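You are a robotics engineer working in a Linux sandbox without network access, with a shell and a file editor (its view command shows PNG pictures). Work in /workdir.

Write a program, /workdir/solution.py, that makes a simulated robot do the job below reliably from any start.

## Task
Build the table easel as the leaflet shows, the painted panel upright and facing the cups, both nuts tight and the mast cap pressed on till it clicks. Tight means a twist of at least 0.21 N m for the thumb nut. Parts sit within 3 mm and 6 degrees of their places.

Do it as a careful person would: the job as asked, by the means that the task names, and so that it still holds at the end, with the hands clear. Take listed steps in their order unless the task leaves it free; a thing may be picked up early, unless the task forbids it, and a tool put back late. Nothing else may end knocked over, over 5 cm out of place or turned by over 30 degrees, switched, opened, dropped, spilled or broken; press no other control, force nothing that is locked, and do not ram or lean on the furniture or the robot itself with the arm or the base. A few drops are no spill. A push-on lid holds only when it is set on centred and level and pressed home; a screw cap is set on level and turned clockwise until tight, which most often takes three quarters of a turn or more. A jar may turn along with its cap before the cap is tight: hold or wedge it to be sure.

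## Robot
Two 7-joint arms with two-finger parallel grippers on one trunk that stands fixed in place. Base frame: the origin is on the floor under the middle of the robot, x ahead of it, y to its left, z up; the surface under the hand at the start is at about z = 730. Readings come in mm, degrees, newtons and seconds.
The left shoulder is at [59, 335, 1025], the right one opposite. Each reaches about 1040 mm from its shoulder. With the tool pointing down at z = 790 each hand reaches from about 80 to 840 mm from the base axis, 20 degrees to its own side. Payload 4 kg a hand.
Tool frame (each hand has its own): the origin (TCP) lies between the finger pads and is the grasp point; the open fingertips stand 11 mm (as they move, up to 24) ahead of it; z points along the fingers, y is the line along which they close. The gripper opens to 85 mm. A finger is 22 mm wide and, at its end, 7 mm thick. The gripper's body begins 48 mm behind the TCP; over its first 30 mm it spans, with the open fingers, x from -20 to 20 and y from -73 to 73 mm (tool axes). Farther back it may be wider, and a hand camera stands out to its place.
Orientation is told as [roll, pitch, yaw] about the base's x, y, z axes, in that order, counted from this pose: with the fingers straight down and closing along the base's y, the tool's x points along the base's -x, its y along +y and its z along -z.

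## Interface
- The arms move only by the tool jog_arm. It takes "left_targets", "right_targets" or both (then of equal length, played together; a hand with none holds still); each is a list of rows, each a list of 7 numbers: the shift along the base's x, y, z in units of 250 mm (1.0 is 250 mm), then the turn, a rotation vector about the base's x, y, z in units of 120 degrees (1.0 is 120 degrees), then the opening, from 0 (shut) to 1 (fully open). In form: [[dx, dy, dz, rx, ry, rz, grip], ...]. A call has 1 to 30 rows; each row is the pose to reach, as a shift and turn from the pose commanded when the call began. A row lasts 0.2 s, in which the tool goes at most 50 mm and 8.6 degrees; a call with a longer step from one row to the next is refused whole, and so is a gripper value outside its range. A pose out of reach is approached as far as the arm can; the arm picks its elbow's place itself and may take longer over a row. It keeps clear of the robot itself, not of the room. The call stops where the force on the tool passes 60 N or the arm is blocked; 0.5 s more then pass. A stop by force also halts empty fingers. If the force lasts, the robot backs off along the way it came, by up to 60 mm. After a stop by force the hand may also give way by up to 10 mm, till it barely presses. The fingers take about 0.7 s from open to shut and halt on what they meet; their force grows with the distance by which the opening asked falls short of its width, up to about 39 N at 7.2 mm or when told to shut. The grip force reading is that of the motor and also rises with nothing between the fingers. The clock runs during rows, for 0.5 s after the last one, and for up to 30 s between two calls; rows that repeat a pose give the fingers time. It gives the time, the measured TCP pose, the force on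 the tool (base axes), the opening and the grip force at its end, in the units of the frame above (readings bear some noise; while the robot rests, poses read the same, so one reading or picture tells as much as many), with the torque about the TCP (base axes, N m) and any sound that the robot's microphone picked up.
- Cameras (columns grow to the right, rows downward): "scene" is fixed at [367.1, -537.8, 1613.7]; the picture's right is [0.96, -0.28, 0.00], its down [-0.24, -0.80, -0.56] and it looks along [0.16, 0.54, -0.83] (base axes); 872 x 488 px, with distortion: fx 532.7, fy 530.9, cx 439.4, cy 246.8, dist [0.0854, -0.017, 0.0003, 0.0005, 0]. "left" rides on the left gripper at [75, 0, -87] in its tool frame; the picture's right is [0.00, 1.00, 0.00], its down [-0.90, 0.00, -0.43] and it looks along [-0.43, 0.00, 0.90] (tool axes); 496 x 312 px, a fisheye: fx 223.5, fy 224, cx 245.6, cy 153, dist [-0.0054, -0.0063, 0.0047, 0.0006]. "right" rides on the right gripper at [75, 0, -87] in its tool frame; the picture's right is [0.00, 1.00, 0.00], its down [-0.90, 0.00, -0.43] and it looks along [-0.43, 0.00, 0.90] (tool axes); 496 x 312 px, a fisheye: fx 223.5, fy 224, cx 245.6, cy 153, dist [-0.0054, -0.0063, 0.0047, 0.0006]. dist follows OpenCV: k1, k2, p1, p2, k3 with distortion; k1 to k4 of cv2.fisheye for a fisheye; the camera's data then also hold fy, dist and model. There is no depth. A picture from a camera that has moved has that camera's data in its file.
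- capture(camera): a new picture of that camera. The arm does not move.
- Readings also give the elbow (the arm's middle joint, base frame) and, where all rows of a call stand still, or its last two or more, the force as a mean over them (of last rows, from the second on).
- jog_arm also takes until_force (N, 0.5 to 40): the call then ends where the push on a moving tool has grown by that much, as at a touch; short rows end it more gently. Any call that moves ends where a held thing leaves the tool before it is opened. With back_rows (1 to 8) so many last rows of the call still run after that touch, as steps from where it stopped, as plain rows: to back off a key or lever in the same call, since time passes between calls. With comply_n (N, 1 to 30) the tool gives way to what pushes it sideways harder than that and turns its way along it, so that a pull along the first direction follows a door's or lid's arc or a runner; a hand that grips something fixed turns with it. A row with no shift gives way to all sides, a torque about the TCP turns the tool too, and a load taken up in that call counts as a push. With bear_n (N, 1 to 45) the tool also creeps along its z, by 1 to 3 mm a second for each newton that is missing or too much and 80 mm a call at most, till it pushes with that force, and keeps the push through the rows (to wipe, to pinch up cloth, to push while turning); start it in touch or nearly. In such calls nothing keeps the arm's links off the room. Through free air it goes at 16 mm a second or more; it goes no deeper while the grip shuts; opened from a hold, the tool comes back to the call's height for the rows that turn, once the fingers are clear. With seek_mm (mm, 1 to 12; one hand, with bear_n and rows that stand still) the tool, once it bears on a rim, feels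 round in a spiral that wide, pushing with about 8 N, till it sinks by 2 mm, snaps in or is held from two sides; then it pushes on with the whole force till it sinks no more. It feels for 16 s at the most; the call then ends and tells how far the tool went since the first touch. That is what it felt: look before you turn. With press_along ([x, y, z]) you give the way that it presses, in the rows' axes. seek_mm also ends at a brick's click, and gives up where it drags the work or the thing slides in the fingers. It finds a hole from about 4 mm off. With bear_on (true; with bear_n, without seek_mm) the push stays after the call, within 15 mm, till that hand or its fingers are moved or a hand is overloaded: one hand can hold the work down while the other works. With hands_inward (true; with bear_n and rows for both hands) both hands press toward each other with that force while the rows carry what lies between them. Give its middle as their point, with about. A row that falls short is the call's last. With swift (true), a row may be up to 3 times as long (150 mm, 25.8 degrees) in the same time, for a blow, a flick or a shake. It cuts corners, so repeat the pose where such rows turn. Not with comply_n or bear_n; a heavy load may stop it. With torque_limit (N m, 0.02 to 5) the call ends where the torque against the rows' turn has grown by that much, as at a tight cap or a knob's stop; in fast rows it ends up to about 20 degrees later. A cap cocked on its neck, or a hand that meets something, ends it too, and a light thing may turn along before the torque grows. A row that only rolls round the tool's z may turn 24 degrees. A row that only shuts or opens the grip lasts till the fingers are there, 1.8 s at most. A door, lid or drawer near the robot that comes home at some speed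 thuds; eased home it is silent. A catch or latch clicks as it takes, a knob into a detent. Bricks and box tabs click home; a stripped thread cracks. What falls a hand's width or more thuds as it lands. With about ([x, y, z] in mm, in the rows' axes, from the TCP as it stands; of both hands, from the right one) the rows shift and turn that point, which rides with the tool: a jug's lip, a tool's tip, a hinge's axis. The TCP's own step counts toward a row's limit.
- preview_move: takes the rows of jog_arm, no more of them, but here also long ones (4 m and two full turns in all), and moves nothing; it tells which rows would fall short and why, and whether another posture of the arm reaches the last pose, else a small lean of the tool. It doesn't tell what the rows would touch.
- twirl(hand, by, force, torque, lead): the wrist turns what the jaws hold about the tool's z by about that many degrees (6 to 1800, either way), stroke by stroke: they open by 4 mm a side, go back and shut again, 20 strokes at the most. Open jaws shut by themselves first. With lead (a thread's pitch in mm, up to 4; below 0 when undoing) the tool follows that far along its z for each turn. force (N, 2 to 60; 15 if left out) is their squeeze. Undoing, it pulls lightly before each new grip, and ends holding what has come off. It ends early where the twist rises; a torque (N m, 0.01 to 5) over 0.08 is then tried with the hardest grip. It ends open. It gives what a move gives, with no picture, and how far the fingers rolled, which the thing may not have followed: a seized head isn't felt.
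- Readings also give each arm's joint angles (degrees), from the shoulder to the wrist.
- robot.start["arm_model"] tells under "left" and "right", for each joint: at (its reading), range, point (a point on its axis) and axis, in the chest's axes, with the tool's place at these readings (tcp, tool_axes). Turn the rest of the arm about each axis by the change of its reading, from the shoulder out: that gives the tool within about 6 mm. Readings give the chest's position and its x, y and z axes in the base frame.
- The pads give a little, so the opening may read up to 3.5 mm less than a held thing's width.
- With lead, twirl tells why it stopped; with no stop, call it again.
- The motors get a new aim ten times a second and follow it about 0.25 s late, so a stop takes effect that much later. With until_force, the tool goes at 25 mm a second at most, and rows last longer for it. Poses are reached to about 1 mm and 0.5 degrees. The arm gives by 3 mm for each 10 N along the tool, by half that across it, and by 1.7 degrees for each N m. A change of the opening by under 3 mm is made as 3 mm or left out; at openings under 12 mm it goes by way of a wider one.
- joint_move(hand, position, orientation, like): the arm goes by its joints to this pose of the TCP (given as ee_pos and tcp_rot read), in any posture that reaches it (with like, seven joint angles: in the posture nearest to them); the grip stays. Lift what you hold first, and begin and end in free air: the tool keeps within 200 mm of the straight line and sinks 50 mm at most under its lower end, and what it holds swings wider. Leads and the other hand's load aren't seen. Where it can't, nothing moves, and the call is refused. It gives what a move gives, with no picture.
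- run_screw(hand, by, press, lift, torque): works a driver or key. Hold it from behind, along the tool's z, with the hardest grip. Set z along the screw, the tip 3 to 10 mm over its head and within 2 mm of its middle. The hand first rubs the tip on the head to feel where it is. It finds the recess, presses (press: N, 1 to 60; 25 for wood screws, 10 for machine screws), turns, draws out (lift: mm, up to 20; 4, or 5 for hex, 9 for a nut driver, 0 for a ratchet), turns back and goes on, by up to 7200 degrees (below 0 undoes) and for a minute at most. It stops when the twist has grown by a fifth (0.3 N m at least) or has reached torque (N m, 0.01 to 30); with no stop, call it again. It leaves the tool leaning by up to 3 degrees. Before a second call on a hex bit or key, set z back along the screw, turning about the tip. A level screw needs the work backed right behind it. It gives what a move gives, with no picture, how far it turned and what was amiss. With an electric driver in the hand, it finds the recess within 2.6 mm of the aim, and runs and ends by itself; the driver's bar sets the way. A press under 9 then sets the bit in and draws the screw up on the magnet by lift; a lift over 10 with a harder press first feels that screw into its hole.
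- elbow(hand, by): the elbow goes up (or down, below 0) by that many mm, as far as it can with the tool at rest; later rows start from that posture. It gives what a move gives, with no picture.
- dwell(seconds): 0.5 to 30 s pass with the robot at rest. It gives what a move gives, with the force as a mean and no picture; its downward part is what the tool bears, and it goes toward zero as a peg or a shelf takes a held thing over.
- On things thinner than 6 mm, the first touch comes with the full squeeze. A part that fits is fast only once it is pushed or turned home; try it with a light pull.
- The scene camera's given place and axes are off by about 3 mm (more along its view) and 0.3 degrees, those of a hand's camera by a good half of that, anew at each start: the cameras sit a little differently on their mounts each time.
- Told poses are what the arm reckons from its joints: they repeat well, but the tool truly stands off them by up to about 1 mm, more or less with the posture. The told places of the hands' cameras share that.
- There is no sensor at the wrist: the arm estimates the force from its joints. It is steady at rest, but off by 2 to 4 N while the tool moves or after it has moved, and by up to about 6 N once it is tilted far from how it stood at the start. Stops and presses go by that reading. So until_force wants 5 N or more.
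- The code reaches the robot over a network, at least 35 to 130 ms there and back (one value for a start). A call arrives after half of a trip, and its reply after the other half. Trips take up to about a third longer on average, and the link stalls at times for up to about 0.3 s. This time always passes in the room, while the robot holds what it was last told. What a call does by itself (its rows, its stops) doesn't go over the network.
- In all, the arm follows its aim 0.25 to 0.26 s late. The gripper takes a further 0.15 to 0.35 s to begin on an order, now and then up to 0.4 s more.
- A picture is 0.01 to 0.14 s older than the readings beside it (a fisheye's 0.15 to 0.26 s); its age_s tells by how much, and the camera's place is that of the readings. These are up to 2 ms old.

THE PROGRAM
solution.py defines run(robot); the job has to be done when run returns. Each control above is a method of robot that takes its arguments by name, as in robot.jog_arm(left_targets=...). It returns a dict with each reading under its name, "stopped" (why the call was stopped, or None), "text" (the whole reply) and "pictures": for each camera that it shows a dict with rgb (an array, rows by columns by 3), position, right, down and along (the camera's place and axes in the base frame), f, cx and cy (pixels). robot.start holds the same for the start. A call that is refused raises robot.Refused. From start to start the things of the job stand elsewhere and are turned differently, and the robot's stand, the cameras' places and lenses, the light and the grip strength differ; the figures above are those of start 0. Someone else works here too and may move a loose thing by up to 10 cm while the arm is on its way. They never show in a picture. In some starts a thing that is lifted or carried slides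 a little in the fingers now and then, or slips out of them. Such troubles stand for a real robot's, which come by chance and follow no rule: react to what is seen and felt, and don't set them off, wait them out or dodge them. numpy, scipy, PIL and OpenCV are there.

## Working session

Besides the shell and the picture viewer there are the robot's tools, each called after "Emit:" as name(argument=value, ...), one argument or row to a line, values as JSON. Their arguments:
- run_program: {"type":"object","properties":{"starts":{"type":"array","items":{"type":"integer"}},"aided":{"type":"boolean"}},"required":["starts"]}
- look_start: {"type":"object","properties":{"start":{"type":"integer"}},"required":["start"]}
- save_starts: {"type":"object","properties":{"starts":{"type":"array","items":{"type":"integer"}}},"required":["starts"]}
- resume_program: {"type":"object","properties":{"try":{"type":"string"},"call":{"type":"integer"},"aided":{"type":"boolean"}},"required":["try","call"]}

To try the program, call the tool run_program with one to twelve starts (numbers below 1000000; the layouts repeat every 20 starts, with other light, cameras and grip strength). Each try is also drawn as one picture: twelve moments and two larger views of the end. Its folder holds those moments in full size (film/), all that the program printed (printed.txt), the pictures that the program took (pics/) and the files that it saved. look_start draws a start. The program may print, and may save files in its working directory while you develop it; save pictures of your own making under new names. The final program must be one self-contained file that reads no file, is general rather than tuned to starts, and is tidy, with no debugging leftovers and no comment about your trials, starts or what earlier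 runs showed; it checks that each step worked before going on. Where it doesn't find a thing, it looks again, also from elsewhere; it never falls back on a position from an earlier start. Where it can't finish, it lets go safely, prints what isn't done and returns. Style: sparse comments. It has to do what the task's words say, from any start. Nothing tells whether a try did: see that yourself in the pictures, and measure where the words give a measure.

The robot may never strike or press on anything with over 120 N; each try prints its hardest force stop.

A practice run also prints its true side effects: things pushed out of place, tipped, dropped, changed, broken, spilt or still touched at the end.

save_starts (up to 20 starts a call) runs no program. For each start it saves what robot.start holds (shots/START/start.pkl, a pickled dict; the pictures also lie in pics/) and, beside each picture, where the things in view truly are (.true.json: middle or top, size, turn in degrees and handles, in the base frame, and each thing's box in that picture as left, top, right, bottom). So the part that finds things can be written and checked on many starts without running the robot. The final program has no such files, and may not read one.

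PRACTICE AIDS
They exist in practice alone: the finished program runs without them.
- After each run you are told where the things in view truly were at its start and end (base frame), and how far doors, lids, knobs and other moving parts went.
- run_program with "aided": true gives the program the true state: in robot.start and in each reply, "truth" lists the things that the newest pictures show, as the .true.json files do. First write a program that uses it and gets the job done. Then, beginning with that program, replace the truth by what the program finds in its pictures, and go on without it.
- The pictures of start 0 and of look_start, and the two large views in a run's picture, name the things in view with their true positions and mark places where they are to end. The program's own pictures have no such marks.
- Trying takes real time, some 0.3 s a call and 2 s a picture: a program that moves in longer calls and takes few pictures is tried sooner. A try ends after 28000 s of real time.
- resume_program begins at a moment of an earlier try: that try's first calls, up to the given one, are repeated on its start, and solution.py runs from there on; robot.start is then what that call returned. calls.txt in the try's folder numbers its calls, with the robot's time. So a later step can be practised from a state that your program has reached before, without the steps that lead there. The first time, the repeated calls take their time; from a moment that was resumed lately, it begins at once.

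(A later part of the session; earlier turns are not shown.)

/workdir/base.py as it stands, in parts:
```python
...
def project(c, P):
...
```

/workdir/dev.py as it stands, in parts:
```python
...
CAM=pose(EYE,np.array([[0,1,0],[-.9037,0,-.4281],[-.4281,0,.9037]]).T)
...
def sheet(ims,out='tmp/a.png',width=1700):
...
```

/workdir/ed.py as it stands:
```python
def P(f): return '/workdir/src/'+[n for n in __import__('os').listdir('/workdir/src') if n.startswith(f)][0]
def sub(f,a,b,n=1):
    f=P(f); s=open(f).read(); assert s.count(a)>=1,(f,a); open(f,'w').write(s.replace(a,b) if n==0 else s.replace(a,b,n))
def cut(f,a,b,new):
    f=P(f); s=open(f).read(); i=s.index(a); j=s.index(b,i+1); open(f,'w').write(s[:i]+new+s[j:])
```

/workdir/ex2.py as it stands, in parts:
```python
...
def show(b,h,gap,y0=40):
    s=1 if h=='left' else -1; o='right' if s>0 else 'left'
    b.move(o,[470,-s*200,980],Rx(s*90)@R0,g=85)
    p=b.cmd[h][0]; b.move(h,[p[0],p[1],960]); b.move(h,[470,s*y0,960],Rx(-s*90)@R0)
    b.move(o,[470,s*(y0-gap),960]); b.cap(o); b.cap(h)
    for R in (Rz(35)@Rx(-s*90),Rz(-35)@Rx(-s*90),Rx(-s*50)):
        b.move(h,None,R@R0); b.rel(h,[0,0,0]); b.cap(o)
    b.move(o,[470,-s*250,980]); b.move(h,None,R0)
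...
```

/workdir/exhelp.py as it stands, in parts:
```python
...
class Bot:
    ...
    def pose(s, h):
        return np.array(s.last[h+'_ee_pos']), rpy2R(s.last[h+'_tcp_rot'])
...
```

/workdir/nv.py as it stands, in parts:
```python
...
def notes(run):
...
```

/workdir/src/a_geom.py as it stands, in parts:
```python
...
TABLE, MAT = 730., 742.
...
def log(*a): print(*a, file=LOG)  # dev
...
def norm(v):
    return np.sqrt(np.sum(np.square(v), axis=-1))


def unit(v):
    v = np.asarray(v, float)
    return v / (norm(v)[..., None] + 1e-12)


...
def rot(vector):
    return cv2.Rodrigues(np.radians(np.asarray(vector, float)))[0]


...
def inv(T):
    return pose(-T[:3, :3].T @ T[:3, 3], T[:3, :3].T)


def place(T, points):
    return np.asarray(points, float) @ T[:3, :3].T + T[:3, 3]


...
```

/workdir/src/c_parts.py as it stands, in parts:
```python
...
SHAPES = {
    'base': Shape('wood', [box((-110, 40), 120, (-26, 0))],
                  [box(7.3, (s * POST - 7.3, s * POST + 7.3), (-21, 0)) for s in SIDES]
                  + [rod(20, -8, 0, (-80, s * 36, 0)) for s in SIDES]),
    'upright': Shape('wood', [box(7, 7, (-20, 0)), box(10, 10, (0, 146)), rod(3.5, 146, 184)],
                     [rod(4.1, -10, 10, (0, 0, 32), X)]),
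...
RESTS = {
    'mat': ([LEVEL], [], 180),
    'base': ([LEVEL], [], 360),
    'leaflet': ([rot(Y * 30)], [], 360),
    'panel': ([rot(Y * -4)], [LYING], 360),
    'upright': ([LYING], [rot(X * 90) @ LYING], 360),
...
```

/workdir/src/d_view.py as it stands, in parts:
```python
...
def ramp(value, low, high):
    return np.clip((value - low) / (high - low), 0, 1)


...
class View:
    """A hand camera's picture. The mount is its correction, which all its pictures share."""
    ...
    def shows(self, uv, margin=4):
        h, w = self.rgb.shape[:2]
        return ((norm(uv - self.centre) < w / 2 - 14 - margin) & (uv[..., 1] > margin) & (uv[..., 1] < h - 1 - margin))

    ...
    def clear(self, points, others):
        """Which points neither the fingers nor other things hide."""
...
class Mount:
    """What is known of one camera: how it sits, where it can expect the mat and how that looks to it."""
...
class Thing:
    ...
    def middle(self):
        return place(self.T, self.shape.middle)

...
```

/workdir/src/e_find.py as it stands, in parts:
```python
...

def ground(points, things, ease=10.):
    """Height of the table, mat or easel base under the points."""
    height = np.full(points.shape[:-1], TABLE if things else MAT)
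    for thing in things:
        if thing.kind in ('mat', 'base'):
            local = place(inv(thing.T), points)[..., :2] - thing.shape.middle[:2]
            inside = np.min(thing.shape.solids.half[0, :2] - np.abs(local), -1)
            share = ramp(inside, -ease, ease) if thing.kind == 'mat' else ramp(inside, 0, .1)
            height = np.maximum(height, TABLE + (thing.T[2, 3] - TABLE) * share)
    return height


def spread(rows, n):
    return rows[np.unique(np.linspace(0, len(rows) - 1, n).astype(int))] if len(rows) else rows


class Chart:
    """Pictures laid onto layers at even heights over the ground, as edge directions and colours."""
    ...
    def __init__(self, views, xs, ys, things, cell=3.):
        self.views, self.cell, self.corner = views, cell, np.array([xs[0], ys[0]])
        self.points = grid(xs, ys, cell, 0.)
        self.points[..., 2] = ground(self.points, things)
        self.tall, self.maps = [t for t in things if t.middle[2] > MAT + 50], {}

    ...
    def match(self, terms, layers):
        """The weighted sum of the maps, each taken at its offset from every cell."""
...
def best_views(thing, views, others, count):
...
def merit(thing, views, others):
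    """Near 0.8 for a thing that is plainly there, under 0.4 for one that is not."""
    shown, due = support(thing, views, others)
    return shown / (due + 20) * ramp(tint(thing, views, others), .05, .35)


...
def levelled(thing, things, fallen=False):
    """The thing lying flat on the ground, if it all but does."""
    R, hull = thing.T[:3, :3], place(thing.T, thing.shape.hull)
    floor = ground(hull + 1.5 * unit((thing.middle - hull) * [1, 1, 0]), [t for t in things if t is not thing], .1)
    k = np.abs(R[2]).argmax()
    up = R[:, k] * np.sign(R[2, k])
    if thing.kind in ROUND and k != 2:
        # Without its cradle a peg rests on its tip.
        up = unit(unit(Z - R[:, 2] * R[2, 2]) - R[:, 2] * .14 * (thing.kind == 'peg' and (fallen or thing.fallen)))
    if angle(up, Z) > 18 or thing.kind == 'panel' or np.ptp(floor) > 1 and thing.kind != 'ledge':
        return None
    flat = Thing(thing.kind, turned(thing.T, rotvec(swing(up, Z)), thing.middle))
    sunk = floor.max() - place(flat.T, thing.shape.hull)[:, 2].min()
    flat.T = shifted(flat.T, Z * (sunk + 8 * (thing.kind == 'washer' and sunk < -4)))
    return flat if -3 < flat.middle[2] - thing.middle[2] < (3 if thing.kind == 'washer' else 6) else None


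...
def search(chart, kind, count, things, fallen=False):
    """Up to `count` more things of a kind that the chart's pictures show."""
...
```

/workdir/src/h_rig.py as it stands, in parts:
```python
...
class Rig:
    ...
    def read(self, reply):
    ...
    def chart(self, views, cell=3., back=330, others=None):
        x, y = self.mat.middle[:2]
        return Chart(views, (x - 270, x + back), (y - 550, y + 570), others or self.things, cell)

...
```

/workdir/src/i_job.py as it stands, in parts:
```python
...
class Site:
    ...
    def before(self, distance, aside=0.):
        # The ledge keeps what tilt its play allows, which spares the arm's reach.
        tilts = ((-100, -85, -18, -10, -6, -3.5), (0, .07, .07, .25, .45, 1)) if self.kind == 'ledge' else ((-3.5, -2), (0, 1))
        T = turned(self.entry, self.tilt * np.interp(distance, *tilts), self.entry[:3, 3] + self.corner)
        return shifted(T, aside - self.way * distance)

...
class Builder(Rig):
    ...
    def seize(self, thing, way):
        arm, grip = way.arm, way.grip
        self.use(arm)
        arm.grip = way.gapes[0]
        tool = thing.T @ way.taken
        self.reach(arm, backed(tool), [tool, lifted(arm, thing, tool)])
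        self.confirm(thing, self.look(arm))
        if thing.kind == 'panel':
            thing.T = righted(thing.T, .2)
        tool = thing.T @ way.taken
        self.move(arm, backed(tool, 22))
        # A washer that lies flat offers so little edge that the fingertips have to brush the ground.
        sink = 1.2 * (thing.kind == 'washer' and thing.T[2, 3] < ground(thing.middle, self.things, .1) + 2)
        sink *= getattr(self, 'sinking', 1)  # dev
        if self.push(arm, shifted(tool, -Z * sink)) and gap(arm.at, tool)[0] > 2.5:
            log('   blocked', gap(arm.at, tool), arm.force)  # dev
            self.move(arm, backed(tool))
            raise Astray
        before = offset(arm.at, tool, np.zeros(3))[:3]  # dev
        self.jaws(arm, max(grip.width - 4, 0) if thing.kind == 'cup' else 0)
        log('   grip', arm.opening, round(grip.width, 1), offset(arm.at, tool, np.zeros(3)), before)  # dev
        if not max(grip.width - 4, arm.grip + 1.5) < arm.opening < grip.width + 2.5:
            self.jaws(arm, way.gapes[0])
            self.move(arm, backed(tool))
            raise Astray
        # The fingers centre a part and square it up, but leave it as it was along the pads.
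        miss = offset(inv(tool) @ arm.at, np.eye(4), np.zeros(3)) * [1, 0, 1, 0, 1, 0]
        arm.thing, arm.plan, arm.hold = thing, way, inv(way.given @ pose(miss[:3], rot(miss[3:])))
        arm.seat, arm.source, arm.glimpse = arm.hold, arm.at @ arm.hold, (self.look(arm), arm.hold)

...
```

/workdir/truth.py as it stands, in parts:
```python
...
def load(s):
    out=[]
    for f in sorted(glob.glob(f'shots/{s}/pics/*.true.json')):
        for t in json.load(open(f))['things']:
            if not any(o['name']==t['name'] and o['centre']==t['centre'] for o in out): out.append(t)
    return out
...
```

```bash
cd /workdir; for n in 1 14 4; do echo "# $n"; grep "EXP" runs/027_start$n/log.txt | sed 's/^[0-9]* //; s/#[^ ]* washer m[0-9.]* //; s/EXP //; s/  */ /g' | cut -c1-60 | sort | tr '\n' '|'; echo; done; for n in 0 5 3 8 9 10 12 13 18; do echo "# $n"; grep "CHAOS\| recover \|^budge\|^restage\|misfit" runs/027_start$n/log.txt | awk '/CHAOS/{printf "\n%s %s z%s:", $2,$3,$NF; next} /recover/{for(i=1;i<=NF;i++) if($i~/^m[0-9]/) printf " %s %s",$i,$NF; next} {printf " %s", $1=="budge"?"BUDGE"$2:$1}' | tr '\n' ';'; echo; done
```

```text
# 1
budged cap [-198.07 149.8 -14.94]|budged nut [ 79.08 210.88 -18.94]|budged washer [ -25.28 -186.75 -23.81]|ok 0 0 e[ 0. -0.4 -0. ] t0/0 [-4. 0.12 2. ] 20.3|ok 0 0 e[-0.3 -0.5 -0.3] t0/0 [-4. 0.12 2. ] 20.3|ok 0 0 e[-0.9 0.1 0.1] t0/0 [-4. 0.12 2. ] 20.3|ok 0 1 e[-0.3 0. -0.6] t0/0 [-4. 0.12 2. ] 20.3|ok 0 1 e[-0.5 0.2 -0.2] t0/0 [-4. 0.12 2. ] 20.3|ok 0 1 e[-0.7 -0.4 -0. ] t0/0 [-4. 0.12 2. ] 20.3|ok 15 1 e[ 0.2 -0.5 0.1] t0/0 [ 3.86 -0.12 3.04] 20.3|ok 15 1 e[-0.3 -0.2 0.1] t0/0 [ 3.86 -0.12 3.04] 20.3|ok 15 1 e[-0.3 0.2 -0.6] t0/0 [ 3.86 -0.12 3.04] 20.3|ok 15 2 e[ 0.1 -0.1 -0.2] t0/0 [ 3.86 -0.12 3.04] 20.3|ok 15 2 e[-0.4 -0.4 -0.5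] t0/0 [ 3.86 -0.12 3.04] 20.3|ok 15 2 e[-0.6 0.4 -0.4] t0/0 [ 3.86 -0.12 3.04] 20.3|ok 7.5 1 e[-0.6 -0.1 0.1] t0/0 [-3.96 0.12 2.52] 20.3|ok 7.5 1 e[-0.6 -0.5 -0.5] t0/0 [-3.96 0.12 2.52] 20.3|ok 7.5 1 e[-0.7 -0.5 -0.5] t0/0 [-3.96 0.12 2.52] 20.3|ok 7.5 2 e[-0.2 -0.1 -0.6] t0/0 [-3.96 0.12 2.52] 20.3|ok 7.5 2 e[-0.3 -0.2 -0.1] t0/0 [-3.96 0.12 2.52] 20.3|ok 7.5 2 e[-0.6 -0.2 -0.4] t0/0 [-3.96 0.12 2.52] 20.3|
# 14
budged cap [-154.63 20.4 -15.09]|budged nut [-149.49 135.37 -20.18]|budged washer [ -25.05 -185.61 -23.99]|ok 0 0 e[-0. 0.2 -0.3] t0/0 [-4. 0.09 2. ] 20.5|ok 0 0 e[-0.8 -0.5 -0.3] t0/0 [-4. 0.09 2. ] 20.5|ok 0 0 e[-0.9 -0.1 -0.2] t0/0 [-4. 0.09 2. ] 20.5|ok 0 1 e[ 0. 0.1 -0.3] t0/0 [-4. 0.09 2. ] 20.5|ok 0 1 e[-0.5 0.2 0.2] t0/0 [-4. 0.09 2. ] 20.5|ok 0 1 e[-0.6 -0.2 -0.1] t0/0 [-4. 0.09 2. ] 20.5|ok 15 1 e[ 0.1 -0.3 -0. ] t0/0 [ 3.86 -0.09 3.04] 20.5|ok 15 1 e[ 0.3 -0. -0.2] t0/0 [ 3.86 -0.09 3.04] 20.5|ok 15 1 e[-0.2 0.1 -0. ] t0/0 [ 3.86 -0.09 3.04] 20.5|ok 15 2 e[ 0. 0.1 -0.1] t0/0 [ 3.86 -0.09 3.04] 20.5|ok 15 2 e[-0.6 -0.3 0.1] t0/0 [ 3.86 -0.09 3.04] 20.5|ok 15 2 e[-0.7 -0.2 0. ] t0/0 [ 3.86 -0.09 3.04] 20.5|ok 7.5 1 e[ 0.3 0. -0.1] t0/0 [-3.96 0.09 2.52] 20.5|ok 7.5 1 e[-0.5 -0.1 0. ] t0/0 [-3.96 0.09 2.52] 20.5|ok 7.5 1 e[-0.6 0.3 -0.1] t0/0 [-3.96 0.09 2.52] 20.5|ok 7.5 2 e[-0.4 -0.4 -0.2] t0/0 [-3.96 0.09 2.52] 20.5|ok 7.5 2 e[-0.6 0.5 -0.2] t0/0 [-3.96 0.09 2.52] 20.5|ok 7.5 2 e[-0.9 0. -0.4] t0/0 [-3.96 0.09 2.52] 20.5|
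# 4
budged cap [-152.12 19.34 -14.84]|budged nut [-150.16 136.33 -18.81]|budged washer [-157.2 -134.16 -23.77]|ok 0 0 e[-0. 0.4 -0.7] t0/0 [-4. 0.06 2. ] 20.3|ok 0 0 e[-0.2 -0.5 0.2] t0/0 [-4. 0.06 2. ] 20.3|ok 0 0 e[-0.6 0.1 -0.8] t0/0 [-4. 0.06 2. ] 20.3|ok 0 1 e[-0.4 0.1 -0.9] t0/0 [-4. 0.06 2. ] 20.3|ok 0 1 e[-0.6 0. -0.4] t0/0 [-4. 0.06 2. ] 20.3|ok 0 1 e[-0.9 0.5 0.2] t0/0 [-4. 0.06 2. ] 20.3|ok 15 1 e[ 0.2 -0.2 -0.4] t0/0 [ 3.86 -0.06 3.04] 20.3|ok 15 1 e[-0.1 -0.4 0. ] t0/0 [ 3.86 -0.06 3.04] 20.3|ok 15 1 e[-0.1 0.1 0. ] t0/0 [ 3.86 -0.06 3.04] 20.3|ok 15 2 e[ 0.2 -0.1 -0.3] t0/0 [ 3.86 -0.06 3.04] 20.3|ok 15 2 e[-0.2 0. -0.2] t0/0 [ 3.86 -0.06 3.04] 20.3|ok 15 2 e[-0.4 0. -0.8] t0/0 [ 3.86 -0.06 3.04] 20.3|ok 7.5 1 e[ 0.3 -0. 0.2] t0/0 [-3.97 0.06 2.52] 20.3|ok 7.5 1 e[-0.2 0.6 -0.4] t0/0 [-3.97 0.06 2.52] 20.3|ok 7.5 1 e[0.1 0.2 0.1] t0/0 [-3.97 0.06 2.52] 20.3|ok 7.5 2 e[ 0. -0.2 0.2] t0/0 [-3.97 0.06 2.52] 20.3|ok 7.5 2 e[-0.4 0.1 0. ] t0/0 [-3.97 0.06 2.52] 20.3|ok 7.5 2 e[0.1 0.1 0.1] t0/0 [-3.97 0.06 2.52] 20.3|
# 0
;upright 4 z862.]: m0.80 t90/90;washer 9 z934.]: m0.55 t0/0;washer 7 z932.]: m0.64 t0/0;nut 8 z875.]: m0.46 t23/180 restage misfit;mast 13 z944.]: m0.76 t90/90 BUDGElift m0.71 t90/90;panel 8 z1008.]:
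# 5
 restage;upright 3 z784.]: m0.69 t90/90 restage;peg 4 z820.]: m0.65 t90/90;ledge 4 z908.]: m0.67 t0/0 BUDGEslide m0.45 t0/0;ledge 8 z977.]: m0.71 t0/0;rail 4 z949.]: m0.71 t1/0;panel 6 z1008.]:
# 3
 restage;peg 3 z820.]: m0.51 t89/91;washer 12 z964.]: m0.61 t0/180;washer 3 z910.]: m0.57 t0/180;nut 11 z961.]: m0.60 t180/180 restage;nut 5 z787.]: m0.65 t180/180 restage;clamp 13 z1007.]: m0.85 t11/11
# 8
 restage;cup 3 z811.]: m0.60 t90/90 restage;upright 6 z839.]: m0.87 t90/90;peg 4 z800.]: m0.58 t98/82 BUDGElift m0.65 t98/82;ledge 10 z864.]:
# 9
 restage;cup 9 z810.]: m0.55 t0/0 restage;upright 5 z849.]: m0.73 t90/90 m0.85 t90/90;rail 6 z992.]: m0.81 t0/0;nut 13 z832.]: m0.64 t0/0;mast 4 z847.]: m0.59 t90/90 m0.71 t90/91;peg 7 z999.]: m0.72 t89/91
# 10
 restage;upright 11 z822.]: m0.91 t90/90 restage;peg 7 z800.]: m0.56 t98/82;ledge 10 z977.]: m0.69 t0/0;ledge 7 z977.]: m0.80 t0/0;washer 12 z974.]:
# 12
 restage;rail 5 z992.]: m0.85 t0/0;washer 11 z974.]:
# 13
;upright 13 z807.]:
# 18
 restage;upright 3 z895.]: m0.87 t90/90 restage;peg 7 z800.]: m0.72 t98/82;ledge 9 z977.]: m0.80 t0/0;washer 11 z974.]: m0.56 t0/0;nut 5 z922.]: m0.57 t180/180 restage m0.60 t90/90;peg 3 z912.]: m0.68 t89/90;clamp 12 z955.]: m0.82 t11/11;cap 11 z856.]: m0.72 m0.72;cup 5 z980.]: m0.69 t0/0
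```

```bash
cd /workdir && ls runs/027_start10 runs/027_start10/pics | tail -22; cat runs/027_start10/pics/$(ls runs/027_start10/pics | grep json | tail -1) | head -c 700; echo; sed -n 25,116p src/e_find.py; sed -n '/^def overlap/,/^def levelled/p;/^def landmark/,$p' src/e_find.py
```

```text
420_left.json
420_left.png
425_left.json
425_left.png
429_left.json
429_left.png
435_right.json
435_right.png
440_left.json
440_left.png
443_left.json
443_left.png
446_left.json
446_left.png
449_left.json
449_left.png
454_right.json
454_right.png
457_right.json
457_right.png
462_left.json
462_left.png
{"position": [243.9, 126.6, 997.2], "right": [-0.4976, 0.8673, 0.0011], "down": [0.7825, 0.4484, 0.432], "along": [0.3741, 0.2159, -0.9018], "f": 223.5, "cx": 245.6, "cy": 153.0, "fy": 224.0, "dist": [-0.0054, -0.0063, 0.0047, 0.0006], "model": "fisheye", "age_s": 0.24}
class Chart:
    """Pictures laid onto layers at even heights over the ground, as edge directions and colours."""
    LAYER = 8.

    def __init__(self, views, xs, ys, things, cell=3.):
        self.views, self.cell, self.corner = views, cell, np.array([xs[0], ys[0]])
        self.points = grid(xs, ys, cell, 0.)
        self.points[..., 2] = ground(self.points, things)
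        self.tall, self.maps = [t for t in things if t.middle[2] > MAT + 50], {}

    def sights(self, layer):
        """For each view: where the layer lies in it, and how much it counts there."""
        points = self.points + Z * layer * self.LAYER
        coarse = cv2.resize(points, None, fx=.25, fy=.25)
        for view in self.views:
            seen = view.shows(view.project(coarse))
            seen[seen] = view.clear(coarse[seen], self.tall)
            weight = cv2.blur(seen.astype(np.float32), (3, 3)) ** 3 / norm(coarse - view.T[:3, 3]) ** 3 * 1e7
            yield view, view.project(points), cv2.resize(weight.astype(np.float32), points.shape[1::-1])

    def layer(self, layer, colour):
        if layer not in self.maps:
            total, sums = .03, dict.fromkeys([*COLOURS, 'cos', 'sin'], 0)
            for view, uv, weight in self.sights(layer):
                image = view.sample(view.image, uv)
                gx, gy = (cv2.Sobel(image, -1, *order, scale=.125) for order in ((0, 1), (1, 0)))
                xx, yy, xy = (np.einsum('ijk,ijk->ij', *pair) for pair in ((gx, gx), (gy, gy), (gx, gy)))
                share = weight / (xx + yy + 50)
                sums['cos'] += (xx - yy) * share
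                sums['sin'] += 2 * xy * share
                for name, likeness in zip(COLOURS, view.likeness(COLOURS, uv)):
                    sums[name] += likeness * weight
                total += weight
            self.maps[layer] = {k: cv2.GaussianBlur(v / total, None, .8).astype(np.float16) for k, v in sums.items()}
        return self.maps[layer][colour].astype(np.float32)

    def match(self, terms, layers):
        """The weighted sum of the maps, each taken at its offset from every cell."""
        h, w = self.points.shape[:2]
        out = np.zeros((h, w), np.float32)
        for (x, y, z), colour, weight in terms:
            key = int(round(z / self.LAYER)), colour
            if key not in layers:
                layers[key] = self.layer(*key)
            i, j = int(round(x / self.cell)), int(round(y / self.cell))
            if abs(i) < h and abs(j) < w:
                source = layers[key][max(i, 0):h + min(i, 0), max(j, 0):w + min(j, 0)]
                out[max(-i, 0):h - max(i, 0), max(-j, 0):w - max(j, 0)] += source * np.float32(weight)
        return out

    def guesses(self, kind, rest, free, count, headings=None):
        """The best places and headings for a kind that rests in the given way."""
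        shape = SHAPES[kind]
        T = pose(-rest @ shape.middle * [1, 1, 0] - Z * (shape.hull @ rest[2]).min(), rest)
        if kind == 'mat':
            T = np.eye(4)
        if kind == 'washer':
            T = shifted(T, Z * 4)
        eye = place(inv(T), [-1500, 0, 2000] if kind in ('panel', 'leaflet') else Z * 3000)
        points, across, rims, _ = shape.outline(eye)
        edges = np.stack([place(T, points), unit(across @ rest.T * [1, 1, 0])], 1)
        faces = shape.faces[(np.sum(shape.faces[:, 1] * unit(eye - shape.faces[:, 0]), 1) > .3), 0]
        inside, colour = place(T, faces[~shape.hides(eye, faces)]), shape.colour
        outside = edges[rims, 0] + edges[rims, 1] * 5
        outside = outside[~shape.hides(eye, place(inv(T), outside * [1, 1, 0]))]
        if kind == 'panel':
            inside, colour = place(T, WHEEL[WHEEL[:, 1] > WHEEL[:, 2] - .5] * 41 + [-2, 0, 75]), 'paint'
        edges, inside, outside = (spread(a[a.reshape(len(a), -1)[:, 2] < 85], n) for a, n in ((edges, 44), (inside, 20), (outside, 20)))
        if headings is None:
            alike = 1 if kind in ROUND and abs(rest[2, 2]) > .99 else RESTS[kind][2]
            headings = np.arange(0, alike, np.clip(np.degrees(2.5 * self.cell / shape.radius), 2, 30))
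        best, heading, layers = np.full(free.shape, -9.), np.zeros(free.shape), {}
        for a in headings:
            R = rot(Z * a)
            terms = [(p, colour, .5 / len(inside)) for p in inside @ R.T]
            terms += [(p, colour, -.3 / len(outside)) for p in outside @ R.T]
            for p, (x, y, _) in edges @ R.T:
                terms += [(p, 'cos', (x * x - y * y) / len(edges)), (p, 'sin', 2 * x * y / len(edges))]
            worth = self.match(terms, layers)
            heading[worth > best] = a
            best = np.maximum(best, worth)
        best[~free] = -9
        found = []
        for _ in range(count):
            at = np.unravel_index(best.argmax(), best.shape)
            if best[at] < .12 or found and best[at] < .5 * found[0][0]:
                break
            found.append((best[at], Thing(kind, pose(self.points[at], rot(Z * heading[at])) @ T)))
            best[norm(self.points - self.points[at]) < max(12, .15 * shape.radius)] = -9
        return found


def overlap(thing, others):
    """The share of a thing that lies inside others or under the table."""
    points = place(thing.T, thing.shape.faces[:, 0] - thing.shape.faces[:, 1] * 1.5)
    inside = points[:, 2] < TABLE - 1
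    for other in others:
        if other is not thing and norm(other.middle - thing.middle) < other.shape.radius + thing.shape.radius:
            inside |= other.shape.holds(place(inv(other.T), points))
    return inside.mean()


def variants(thing, fallen):
    """Poses that a first fit may have been taken for."""
    x, y, z = thing.T[:3, :3].T
    turns = {'ledge': [y * 15, y * -15, Z * 180], 'rail': [y * a for a in (20, -20, 90, -90, 180) if fallen or (rot(y * a) @ z)[2] > -.4],
             'clamp': [x * 20, x * -20, y * 15, y * -15, Z * 180]}.get(thing.kind, [])
    if thing.kind in ('upright', 'mast', 'peg'):
        turns = [Z * 180] + [z * 90] * fallen
    if thing.kind in ('nut', 'cap', 'cup'):
        axes = [Z, -Z, -z] + [n * np.sin(a) + Z * np.cos(a) for a, k in ((.5, 6), (1, 9), (1.57, 12), (2.2, 6)) for n in circle(k)]
        turns = [rotvec(swing(z, axis)) for axis in axes if fallen or axis[2] > -.3]
    return [Thing(thing.kind, turned(thing.T, turn, thing.middle)) for turn in turns]


def trust_in(thing):
    if thing.kind == 'washer':
        return doubt(5., 2.)
    return FLAT if thing.kind in LANDMARKS else doubt(5., 15.)


def levelled(thing, things, fallen=False):
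def landmark(chart, kind, things, headings=None):
    """The mat, the easel's base or the leaflet, or None."""
    free = chart.points[..., 2] < TABLE + 6 if kind == 'leaflet' else chart.points[..., 2] > 0
    for likely, thing in chart.guesses(kind, RESTS[kind][0][0], free, 1, headings):
        log(kind, round(likely, 2), thing.middle)  # dev
        if likely > (.45 if kind == 'leaflet' else .58):
            refine(thing, best_views(thing, chart.views, things, 6), things, (7, 6, 5, 4, 3, 2, 1.5), FLAT)
            return thing


def search(chart, kind, count, things, fallen=False):
    """Up to `count` more things of a kind that the chart's pictures show."""
    free = np.ones(chart.points.shape[:2], bool)
    standing = Solids.join(t.shape.solids.moved(t.T) for t in things if t.kind not in ('mat', 'base'))
    for i in range(len(standing)):
        free &= standing[i:i + 1].distance(chart.points.reshape(-1, 3) + Z * 7).reshape(free.shape) > 2
    usual, odd, _ = RESTS[kind]
    guesses = [g for rest in usual + odd * fallen for g in chart.guesses(kind, rest, free, count + 3)]
    guesses = sorted(guesses, key=lambda g: -g[0])[:count * len(usual + odd * fallen) + 3]
    fits = []
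    for likely, thing in guesses:
        views = best_views(thing, chart.views, things, 5)
        refine(thing, views, things, (6, 5, 4, 3, 2, 1.5), trust_in(thing))
        fits.append((likely + merit(thing, views, things) - overlap(thing, things), likely, thing))
    tried = []
    for rank, likely, thing in sorted(fits, key=lambda f: -f[0]):
        if rank < .65 or len(tried) > count + 1 or sum(worth > .65 for worth, _, _ in tried) >= count:
            break
        if all(norm(thing.middle - t.middle) > 6 or worth < .5 for worth, _, t in tried):
            polish(thing, chart.views, things, fallen)
            tried.append((merit(thing, best_views(thing, chart.views, things, 5), things) - overlap(thing, things), likely, thing))
    found = []
    for worth, likely, thing in sorted(tried, key=lambda f: -f[0] - .5 * f[1]):
        if worth > .4 and worth + likely > 1 and len(found) < count and overlap(thing, found) < .05:
            found.append(thing)
    log(kind, *[(round(w, 2), round(k, 2), *t.middle.astype(int).tolist(), int(angle(t.T[:3, 2], Z)), t in found) for w, k, t in tried])  # dev
    return found
```

```bash
cd /workdir && cat src/c_parts.py; grep -n "def likeness" -B1 -A32 src/d_view.py; for n in 8 10 12 13 0 5; do tail -22 runs/027_start$n/log.txt | grep "^[a-z]* (\|^[a-z]*$\|^[a-z]* $" | cut -c1-250; done
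```

```text
# ---------------------------------------------------------------- the kit

POST = 90.
SIDES = (-1, 1)

WHEEL = circle(48)[:, [2, 0, 1]]

SHAPES = {
    'base': Shape('wood', [box((-110, 40), 120, (-26, 0))],
                  [box(7.3, (s * POST - 7.3, s * POST + 7.3), (-21, 0)) for s in SIDES]
                  + [rod(20, -8, 0, (-80, s * 36, 0)) for s in SIDES]),
    'upright': Shape('wood', [box(7, 7, (-20, 0)), box(10, 10, (0, 146)), rod(3.5, 146, 184)],
                     [rod(4.1, -10, 10, (0, 0, 32), X)]),
    'peg': Shape('brown', [rod(7.6, -13.4, -.5), rod(3.8, -.5, 26.2)], dome=(26.2, 3.8), step=2., rough=.5),
    'ledge': Shape('wood', [box((-32, 18), 114, (0, 20)), box((-32, -24), 64, (20, 30))],
                   [box((-24, -19), 64, (10, 20))]
                   + [box(10.5, (s * POST - 10.5, s * POST + 10.5), (0, 20)) for s in SIDES]
                   + [box((-32, -10.5), (s * POST - 8.6, s * POST + 8.6), (0, 4)) for s in SIDES]),
    'rail': Shape('wood', [box(13, 110, (0, 22))],
                  [box(4.5, 8, (0, 22)), rod(4.1, -13, -4.5, (0, 0, 13), X), rod(4.1, 4.5, 13, (0, 0, 13), X)]
                  + [rod(4.5, 0, 22, (0, s * POST, 0)) for s in SIDES]),
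    'washer': Shape('slate', [rod(11, 0, 4)], [rod(4.5, 0, 4)], step=2., rough=.25),
    'nut': Shape('brass', [rod(7, 0, 4), rod(13.55, 4, 14)], [rod(3.9, 0, 14)], step=2., rough=.3),
    'mast': Shape('wood', [box(4.2, 7.7, (-21, 0)), box(7, 11, (0, 56)), rod(4, 56, 65)],
                  [rod(4.1, -4.2, 4.2, (0, 0, -9), X)], step=2.),
    'panel': Shape('white', [box(2, 60, (0, 150))], prints=[(n * r + [-2, 0, 75], -X, n) for r in (32, 50) for n in WHEEL]),
    'clamp': Shape('wood', [box((-38, 14), 20, (0, 12)), box((-38, -30), 20, (-11, 0))], [box(7.5, 11.5, (0, 12))], step=2.),
    'cap': Shape('brown', [rod(10.4, 0, 11.3)], [rod(4.2, 0, 8)], dome=(11.3, 10.6), step=2., rough=.4),
    'cup': Shape('white', [rod(19, 0, 34)], [rod(16, 3, 34)], rough=.25),
    'block': Shape('wood', [box(15, 13, (0, 10.5))], step=2.),
    'mat': Shape('grey', [box(165, 430, (-12, 0))], step=2.),
    'leaflet': Shape('white', [box(1, 222, (0, 295))]),
    'bar': Shape('wood', [box(18, 4, (0, 8))]),
    'cradle': Shape('wood', [box(4, 7.5, (0, 11))]),
    'feet': Shape('wood', [box((x - 4, x + 4), (y - 6, y + 6), (0, 24)) for x in (-7, 7) for y in (-50, 50)]),
}


def rolled(first, axis, angles):
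    return [rot(axis * a) @ first for a in angles]


LEVEL, LYING = np.eye(3), rot(Y * 90)
# How each kind may lie (apart from its heading): as a rule, and after a fall. Then the headings that look alike.
RESTS = {
    'mat': ([LEVEL], [], 180),
    'base': ([LEVEL], [], 360),
    'leaflet': ([rot(Y * 30)], [], 360),
    'panel': ([rot(Y * -4)], [LYING], 360),
    'upright': ([LYING], [rot(X * 90) @ LYING], 360),
    'mast': ([LYING], [rot(X * 90) @ LYING], 360),
    'peg': ([LYING], [LEVEL], 360),
    'ledge': (rolled(LEVEL, Y, (0, 15, -15)), rolled(LEVEL, Y, (90, 180, 270)), 360),
    'rail': (rolled(LEVEL, Y, (0, 35, 90, -35)), [], 180),
    'clamp': (rolled(LEVEL, Y, (0, 15)), rolled(LEVEL, X, (90, 180, 270)) + rolled(LEVEL, Y, (90, 270)), 360),
    'block': ([LEVEL], [], 180),
    'washer': ([LEVEL], [], 360),
    'nut': (rolled(LEVEL, Y, (0, 45, 90)), rolled(LEVEL, Y, (160, 180)), 360),
    'cap': (rolled(LEVEL, Y, (0, 35, 100)), rolled(LEVEL, Y, (180,)), 360),
    'cup': (rolled(LEVEL, Y, (0, 25, 80)), rolled(LEVEL, Y, (180,)), 360),
}


def usual_rest(kind):
    return rot(Y * 11.5) if kind == 'clamp' else RESTS[kind][0][0]


ROUND = ('peg', 'washer', 'nut', 'cap', 'cup')
KIT = {'panel': 1, 'ledge': 1, 'upright': 2, 'rail': 1, 'mast': 1, 'clamp': 1, 'peg': 3, 'cap': 1, 'nut': 2, 'washer': 2, 'cup': 2}
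108-
109:    def likeness(self, colours, uv):
110-        rgb = self.sample(self.rgb, uv).reshape(*uv.shape[:-1], 3)
111-        r, g, b = np.moveaxis(np.log(rgb + np.float32(8)) - self.grey.astype(np.float32), -1, 0)
112-        warm, red = r - b, (r - g) / np.maximum(r - b, .1)
113-        glare = {'wood': ((rgb[..., 0] > 243) & (warm > .08)) * np.float32(.8),
114-                 'brass': (rgb[..., 1] > 235) * (.3 + .7 * ramp(warm, .3, .6))}
115-        return [np.maximum(COLOURS[k](g, warm, red), glare.get(k, 0)) for k in colours]
116-
117-    def clear(self, points, others):
118-        """Which points neither the fingers nor other things hide."""
119-        eye = self.T[:3, 3]
120-        enter, leave = self.fingers.spans(eye, points)
121-        free = (leave - enter).max(1, initial=0) < .004
122-        if len(points):
123-            sight = unit(points - eye)
124-            for thing in others:
125-                to = thing.middle - eye
126-                near = (norm(cross(sight, to)) < thing.shape.radius) & free
127-                if near.any():
128-                    back = inv(thing.T)
129-                    free[near] = ~thing.shape.hides(place(back, eye), place(back, points[near] - sight[near] * 1.5))
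130-        return free
131-
132-    def edges(self, points, across, reach):
133-        """Offsets (px) along `across` to the nearest strong edges, their strengths, and px per mm."""
134-        uv = self.project(points)
135-        step = (self.project(points + across * .25) - uv) * 4
136-        scale = norm(step)
137-        n = step / (scale[:, None] + 1e-9)
138-        offsets = np.arange(-reach - 1.5, reach + 1.6, .5)
139-        line = uv[:, None] + n[:, None] * offsets[:, None]
140-        beside = (n[:, ::-1] * [1, -1])[:, None]
141-        profile = sum(self.sample(self.image, line + beside * k) for k in (-1, 0, 1)) / 3
```

```bash
cd /workdir && cat > lost.py <<'E'
# the pictures of a failed search at the end of a run: lost(run) -> views, things, kind, truth
from nv import *
import json
CASES={'027_start8':('ledge',(409,-25,775)),'027_start10':('washer',(539,44,770)),'027_start12':('washer',(542,-52,825)),'027_start13':('upright',(751,31,763)),'027_start0':('panel',(592,-362,757)),'027_start5':('panel',(608,-433,797))}
def lost(run):
    f='tmp/lost_%s.pkl'%run
    if not os.path.exists(f):
        N=notes(run); last=N[-1]; names=sorted(glob.glob('runs/%s/pics/*.png'%run),key=lambda s:int(os.path.basename(s).split('_')[0]))
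        names=[n for n in names if not os.path.basename(n).startswith('000')]
        mounts={}
        for v in N:
            if v.before: mounts[v.before['hand']]=(v.mount.error,v.grey)
        pickle.dump((names[last.number+2:],mounts,[(t.kind,t.T,t in last.focus) for t in last.things],last.before['fitted'] if last.before else {}),open(f,'wb'))
    names,mounts,things,fitted=pickle.load(open(f,'rb')); V=[]
    for n in names:
        c=json.load(open(n[:-3]+'json')); c['rgb']=cv2.imread(n)[...,::-1].copy(); h='left' if 'left' in n else 'right'
        m=Mount(); m.grey=mounts[h][1]; tool=pose(c['position'],np.array([c[k] for k in ('right','down','along')]).T)@inv(CAM)
        v=View(c,tool,36,m); m.error=mounts[h][0]; m.grey=v.grey=mounts[h][1]; V.append(v)
    kind,truth=CASES[run]
    return V,[Thing(k,T) for k,T,x in things if not (x and k==kind)],kind,np.array(truth,float)
if __name__=='__main__':
    ims=[]
    for run in sys.argv[1:] or CASES:
        V,T,kind,p=lost(run); good=[]
        for i,v in enumerate(V):
            uv=v.project(p[None])
            if v.shows(uv)[0] and v.clear(p[None]+Z*3,T)[0]: good.append((norm(v.T[:3,3]-p),i,v,uv[0]))
        print(run,len(V),[(g[1],int(g[0])) for g in good])
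        for d,i,v,(x,y) in sorted(good,key=lambda g:g[0])[:2]:
            r=int(max(SHAPES[kind].radius*1.4,50)*224/d); im=cv2.getRectSubPix(v.rgb,(2*r,2*r),(float(x),float(y))); ims.append(cv2.resize(im,(400,400),interpolation=cv2.INTER_CUBIC))
    sheet(ims)
E
python lost.py
```

```text
027_start8 12 [(0, 233), (1, 228), (2, 244), (3, 254), (4, 276), (10, 340), (11, 258)]
027_start10 12 [(0, 235), (2, 252), (3, 253), (10, 382)]
027_start12 12 [(0, 183), (1, 180), (2, 269)]
027_start13 12 [(0, 298), (1, 294), (2, 235), (3, 228), (8, 254), (10, 485), (11, 413)]
027_start0 10 [(2, 185), (4, 316), (7, 236)]
027_start5 12 [(2, 197), (4, 381), (9, 259)]
```

View /workdir/tmp/a.png

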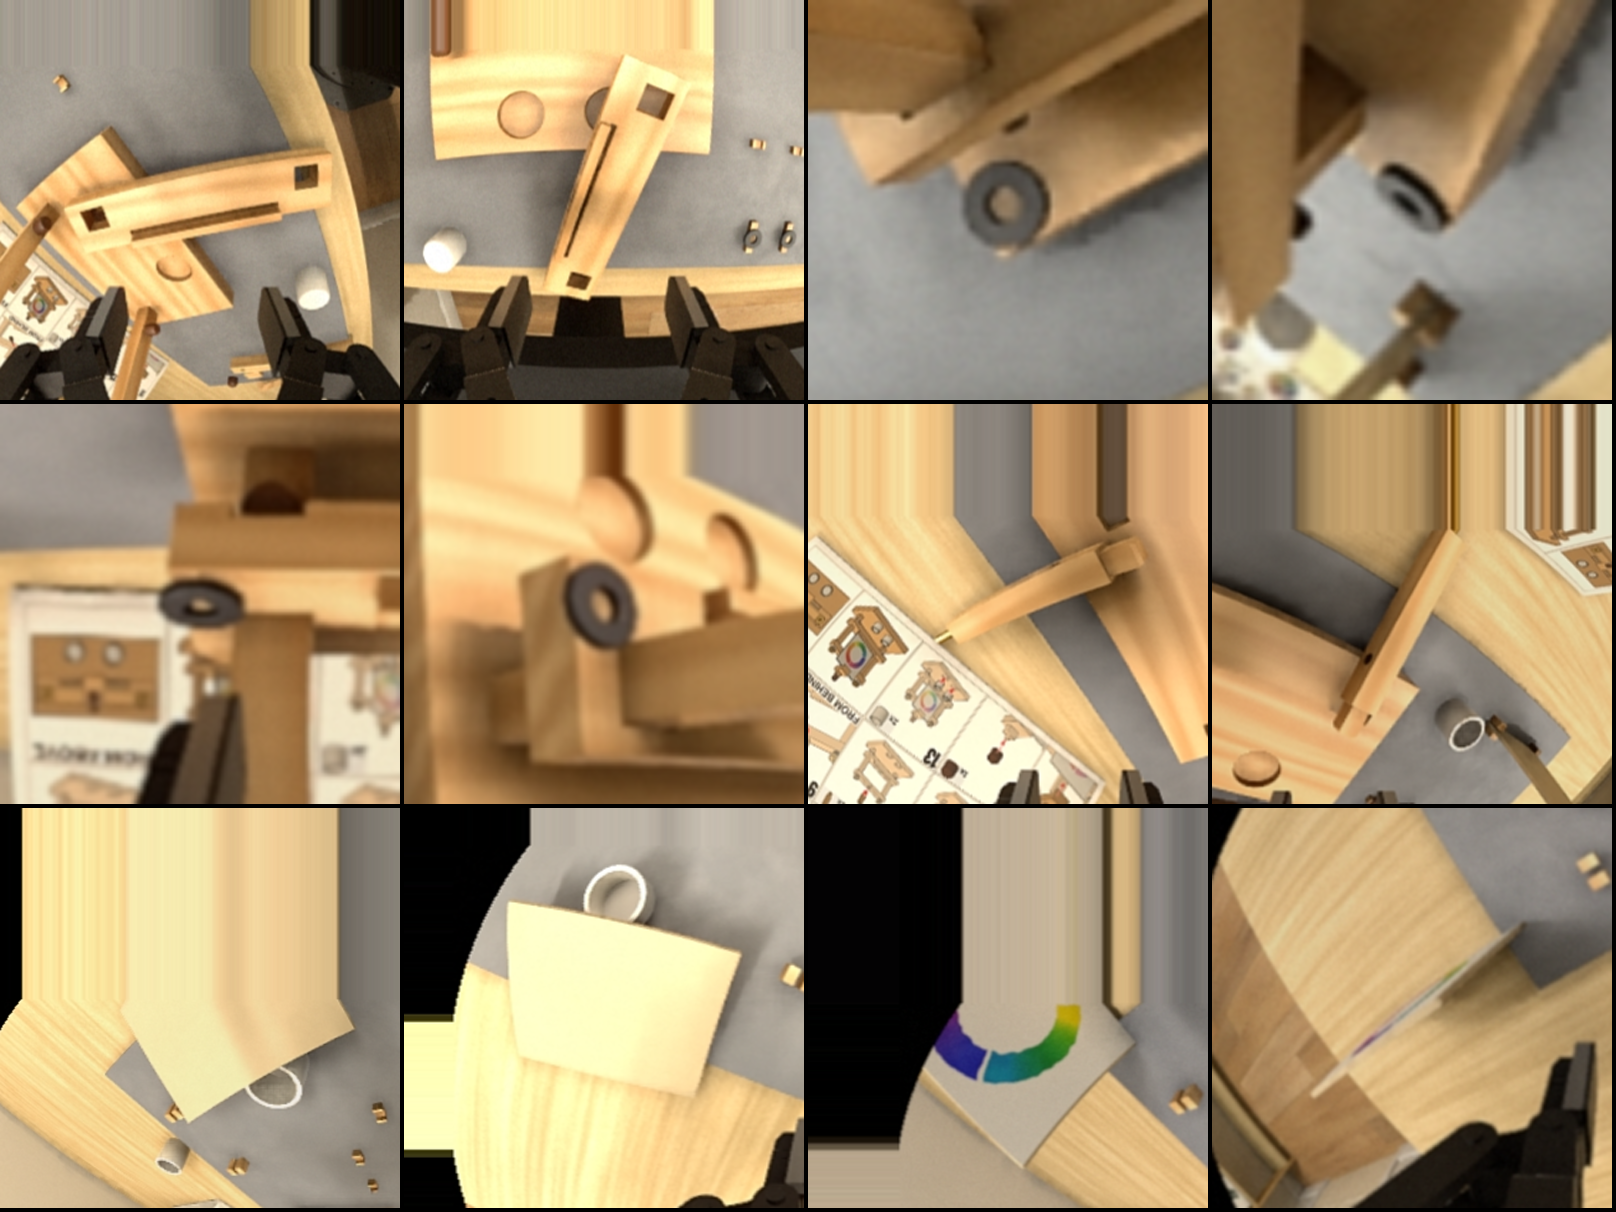

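```bash
cd /workdir && python - <<'E'
import glob,re
for d in sorted(glob.glob('runs/01[5-9]_*')+glob.glob('runs/02[0-6]_*')):
    try: L=open(d+'/log.txt').read().split('\n')
    except: continue
    n=0; ev=[]; kind=None; held=False; panel=False
    for i,l in enumerate(L):
        m=re.match(r'\d+ take #\S+ (\w+)',l)
        if m: kind=m[1]
        if l.startswith('   grip'): n+=1; held=True; panel|=kind=='panel'
        if re.match(r'\d+ (sight|stage|watch|done)',l): held=False
        if 'STOP' in l and 'held thing' in l and held: ev.append('%d:%s'%(n,kind)); held=False
        m=re.match(r'   slip\? (\S+) (\S+)',l)
        if m and held and float(m[1])<float(m[2])-.12 and kind!='washer': ev.append('%d:(%s)'%(n,kind))
    if ev: print(d[5:].replace('_start',' '),n,'P' if panel else '-',*ev,end=' | ')
E
```

```text
017 15 5 - 1:upright | 019 3 17 - 10:nut 11:nut | 019 9 15 - 8:rail | 020 14 22 P 10:nut 11:nut | 020 16 15 P 12:(mast) 15:panel | 020 2 18 P 10:rail 18:panel | 020 9 19 P 3:upright 4:(upright) 16:(clamp) | 021 16 18 P 14:peg 18:cap | 021 4 19 P 2:(upright) 10:nut | 024 15 22 P 12:nut 15:mast | 024 29 19 P 6:ledge 7:(ledge) | 024 6 21 P 7:rail | 025 44 18 - 1:upright 8:ledge 9:ledge 18:rail | 025 45 18 P 15:(clamp) | 025 49 8 - 8:washer | 025 59 20 P 4:(upright) 8:rail | 026 72 18 P 7:(rail) 12:(mast) | 
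```

```bash
cd /workdir && cp -r src tmp/src_027 && python - <<'E'
from ed import *
cut('e','def ground(','def spread(','''# How far the tops of the easel's flat parts lie over their origins.
TOPS = {'base': 0., 'ledge': 20., 'rail': 22.}


def ground(points, things, ease=10.):
    """Height of the table, the mat or the easel under the points."""
    height = np.full(points.shape[:-1], TABLE if things else MAT)
    for thing in things:
        if thing.kind == 'mat' or thing.kind in TOPS and thing.T[2, 3] > MAT + 20:
            top = thing.T[2, 3] + TOPS.get(thing.kind, 0)
            local = place(inv(thing.T), points)[..., :2] - thing.shape.middle[:2]
            inside = np.min(thing.shape.solids.half[0, :2] - np.abs(local), -1)
            share = ramp(inside, -ease, ease) if thing.kind == 'mat' else ramp(inside, 0, .1) * ((top < MAT + 40) | (points[..., 2] > top - 5))
            height = np.maximum(height, TABLE + (top - TABLE) * share)
    return height


''')
sub('e','''    def __init__(self, views, xs, ys, things, cell=3.):''','''    def __init__(self, views, xs, ys, things, cell=3., level=None):''')
sub('e',"self.points[..., 2] = ground(self.points, things)","self.points[..., 2] = level or ground(self.points, things)")
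sub('e','"""Pictures laid onto layers at even heights over the ground, as','"""Pictures laid onto layers at even heights over the ground or a given level, as')
sub('e',"""    floor = ground(hull + 1.5 * unit((thing.middle - hull) * [1, 1, 0]), [t for t in things if t is not thing], .1)""",
"""    inward = unit((thing.middle - hull) * [1, 1, 0]) * (9 if thing.kind == 'washer' else 1.5)
    floor = ground(hull + inward, [t for t in things if t is not thing], .1)""")
sub('e','''def search(chart, kind, count, things, fallen=False):
    """Up to `count` more things of a kind that the chart's pictures show."""''','''def search(chart, kind, count, things, fallen=False, rests=None):
    """Up to `count` more things of a kind that the chart's pictures show."""''')
sub('e',"""    usual, odd, _ = RESTS[kind]
    guesses = [g for rest in usual + odd * fallen for g in chart.guesses(kind, rest, free, count + 3)]
    guesses = sorted(guesses, key=lambda g: -g[0])[:count * len(usual + odd * fallen) + 3]
""","""    rests = rests or RESTS[kind][0] + RESTS[kind][1] * fallen
    guesses = [g for rest in rests for g in chart.guesses(kind, rest, free, count + 3)]
    guesses = sorted(guesses, key=lambda g: -g[0])[:count * len(rests) + 3]
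""")
open('src/e_find.py','a').write('''

def rummage(views, kind, xs, ys, things):
    """Like search, for a fallen thing that leans on something or has landed on the easel."""
    found, props = [], []
    for rest in RESTS[kind][0] + RESTS[kind][1]:
        size = np.ptp(SHAPES[kind].hull @ rest.T, axis=0)[:2]
        props += [rot((Y, X)[size.argmax()] * np.degrees(rise / size.max())) @ rest for rise in (-50, -28, 28, 50) if size.max() > 40]
    for level in [MAT] + [t.T[2, 3] + TOPS[t.kind] for t in things if t.kind in TOPS and t.T[2, 3] > MAT + 20]:
        found += search(Chart(views, xs, ys, things, level=level), kind, 1, things, True, props * bool(level == MAT))
    return sorted(found, key=lambda thing: merit(thing, best_views(thing, views, things, 5), things))[-1:]
''')
sub('i',"sink = 1.2 * (","sink = 1.6 * (")
sub('i',"        sink *= getattr(self, 'sinking', 1)  # dev\n","")
E
cat > t48.py <<'E'
from lost import *
import dev
dev.log=print
for run in sys.argv[1:] or list(CASES)[:4]:
    V,T,kind,p=lost(run)
    for k in (2,3,6):
        t0=time.time(); xs,ys=p[:2,None]+[-190,250]
        f=rummage(V[:k],kind,xs,ys,T); print('==',run,k,[(x.middle-p,x.T[:3,2]) for x in f],'%.0fs'%(time.time()-t0))
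        if f: break
E
python t48.py
```

```text
ledge (0.71, 0.8, 408, -24, 774, 12, True)
ledge (0.33, 0.63, 402, -32, 786, 8, False) (0.34, 0.6, 404, -30, 784, 5, False) (0.37, 0.64, 307, 0, 796, 83, False)
== 027_start8 2 [(array([-0.59,  0.81, -0.33]), array([-0.22, -0.02,  0.98]))] 16s
washer
washer (0.55, 0.63, 540, 46, 778, 0, True) (0.35, 0.43, 384, -95, 775, 1, False) (0.23, 0.49, 435, -141, 775, 1, False)
washer (0.28, 0.46, 485, 32, 942, 2, False)
washer (0.36, 0.48, 355, 98, 830, 0, False) (0.27, 0.43, 544, 64, 830, 1, False)
== 027_start10 2 [(array([1.99, 2.51, 8.01]), array([-0.,  0.,  1.]))] 1s
washer
washer (0.21, 0.48, 477, -190, 773, 0, False)
washer (0.51, 0.76, 628, -201, 839, 7, True) (0.32, 0.44, 528, -48, 830, 4, False)
washer
== 027_start12 2 [(array([  86.77, -149.02,   14.05]), array([ 0.08, -0.1 ,  0.99]))] 1s
upright (0.18, 0.57, 747, 181, 752, 76, False) (0.22, 0.54, 748, 185, 751, 79, False) (0.26, 0.54, 664, 161, 787, 80, False)
upright (0.25, 0.58, 727, 174, 777, 90, False) (0.26, 0.53, 729, 171, 776, 91, False) (0.2, 0.56, 728, 193, 772, 86, False)
== 027_start13 2 [] 4s
upright (0.27, 0.5, 757, 176, 761, 99, False) (0.28, 0.5, 760, 176, 759, 100, False) (0.25, 0.49, 772, 182, 756, 88, False)
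upright (0.28, 0.49, 745, 162, 773, 92, False) (0.21, 0.52, 739, 183, 778, 87, False) (0.08, 0.52, 607, 120, 776, 93, False)
== 027_start13 3 [] 6s
upright (0.39, 0.49, 719, 32, 772, 106, False) (-0.06, 0.48, 719, 31, 770, 102, False) (0.24, 0.49, 758, 176, 760, 94, False)
upright (0.05, 0.5, 607, 112, 776, 91, False)
== 027_start13 6 [] 6s
```

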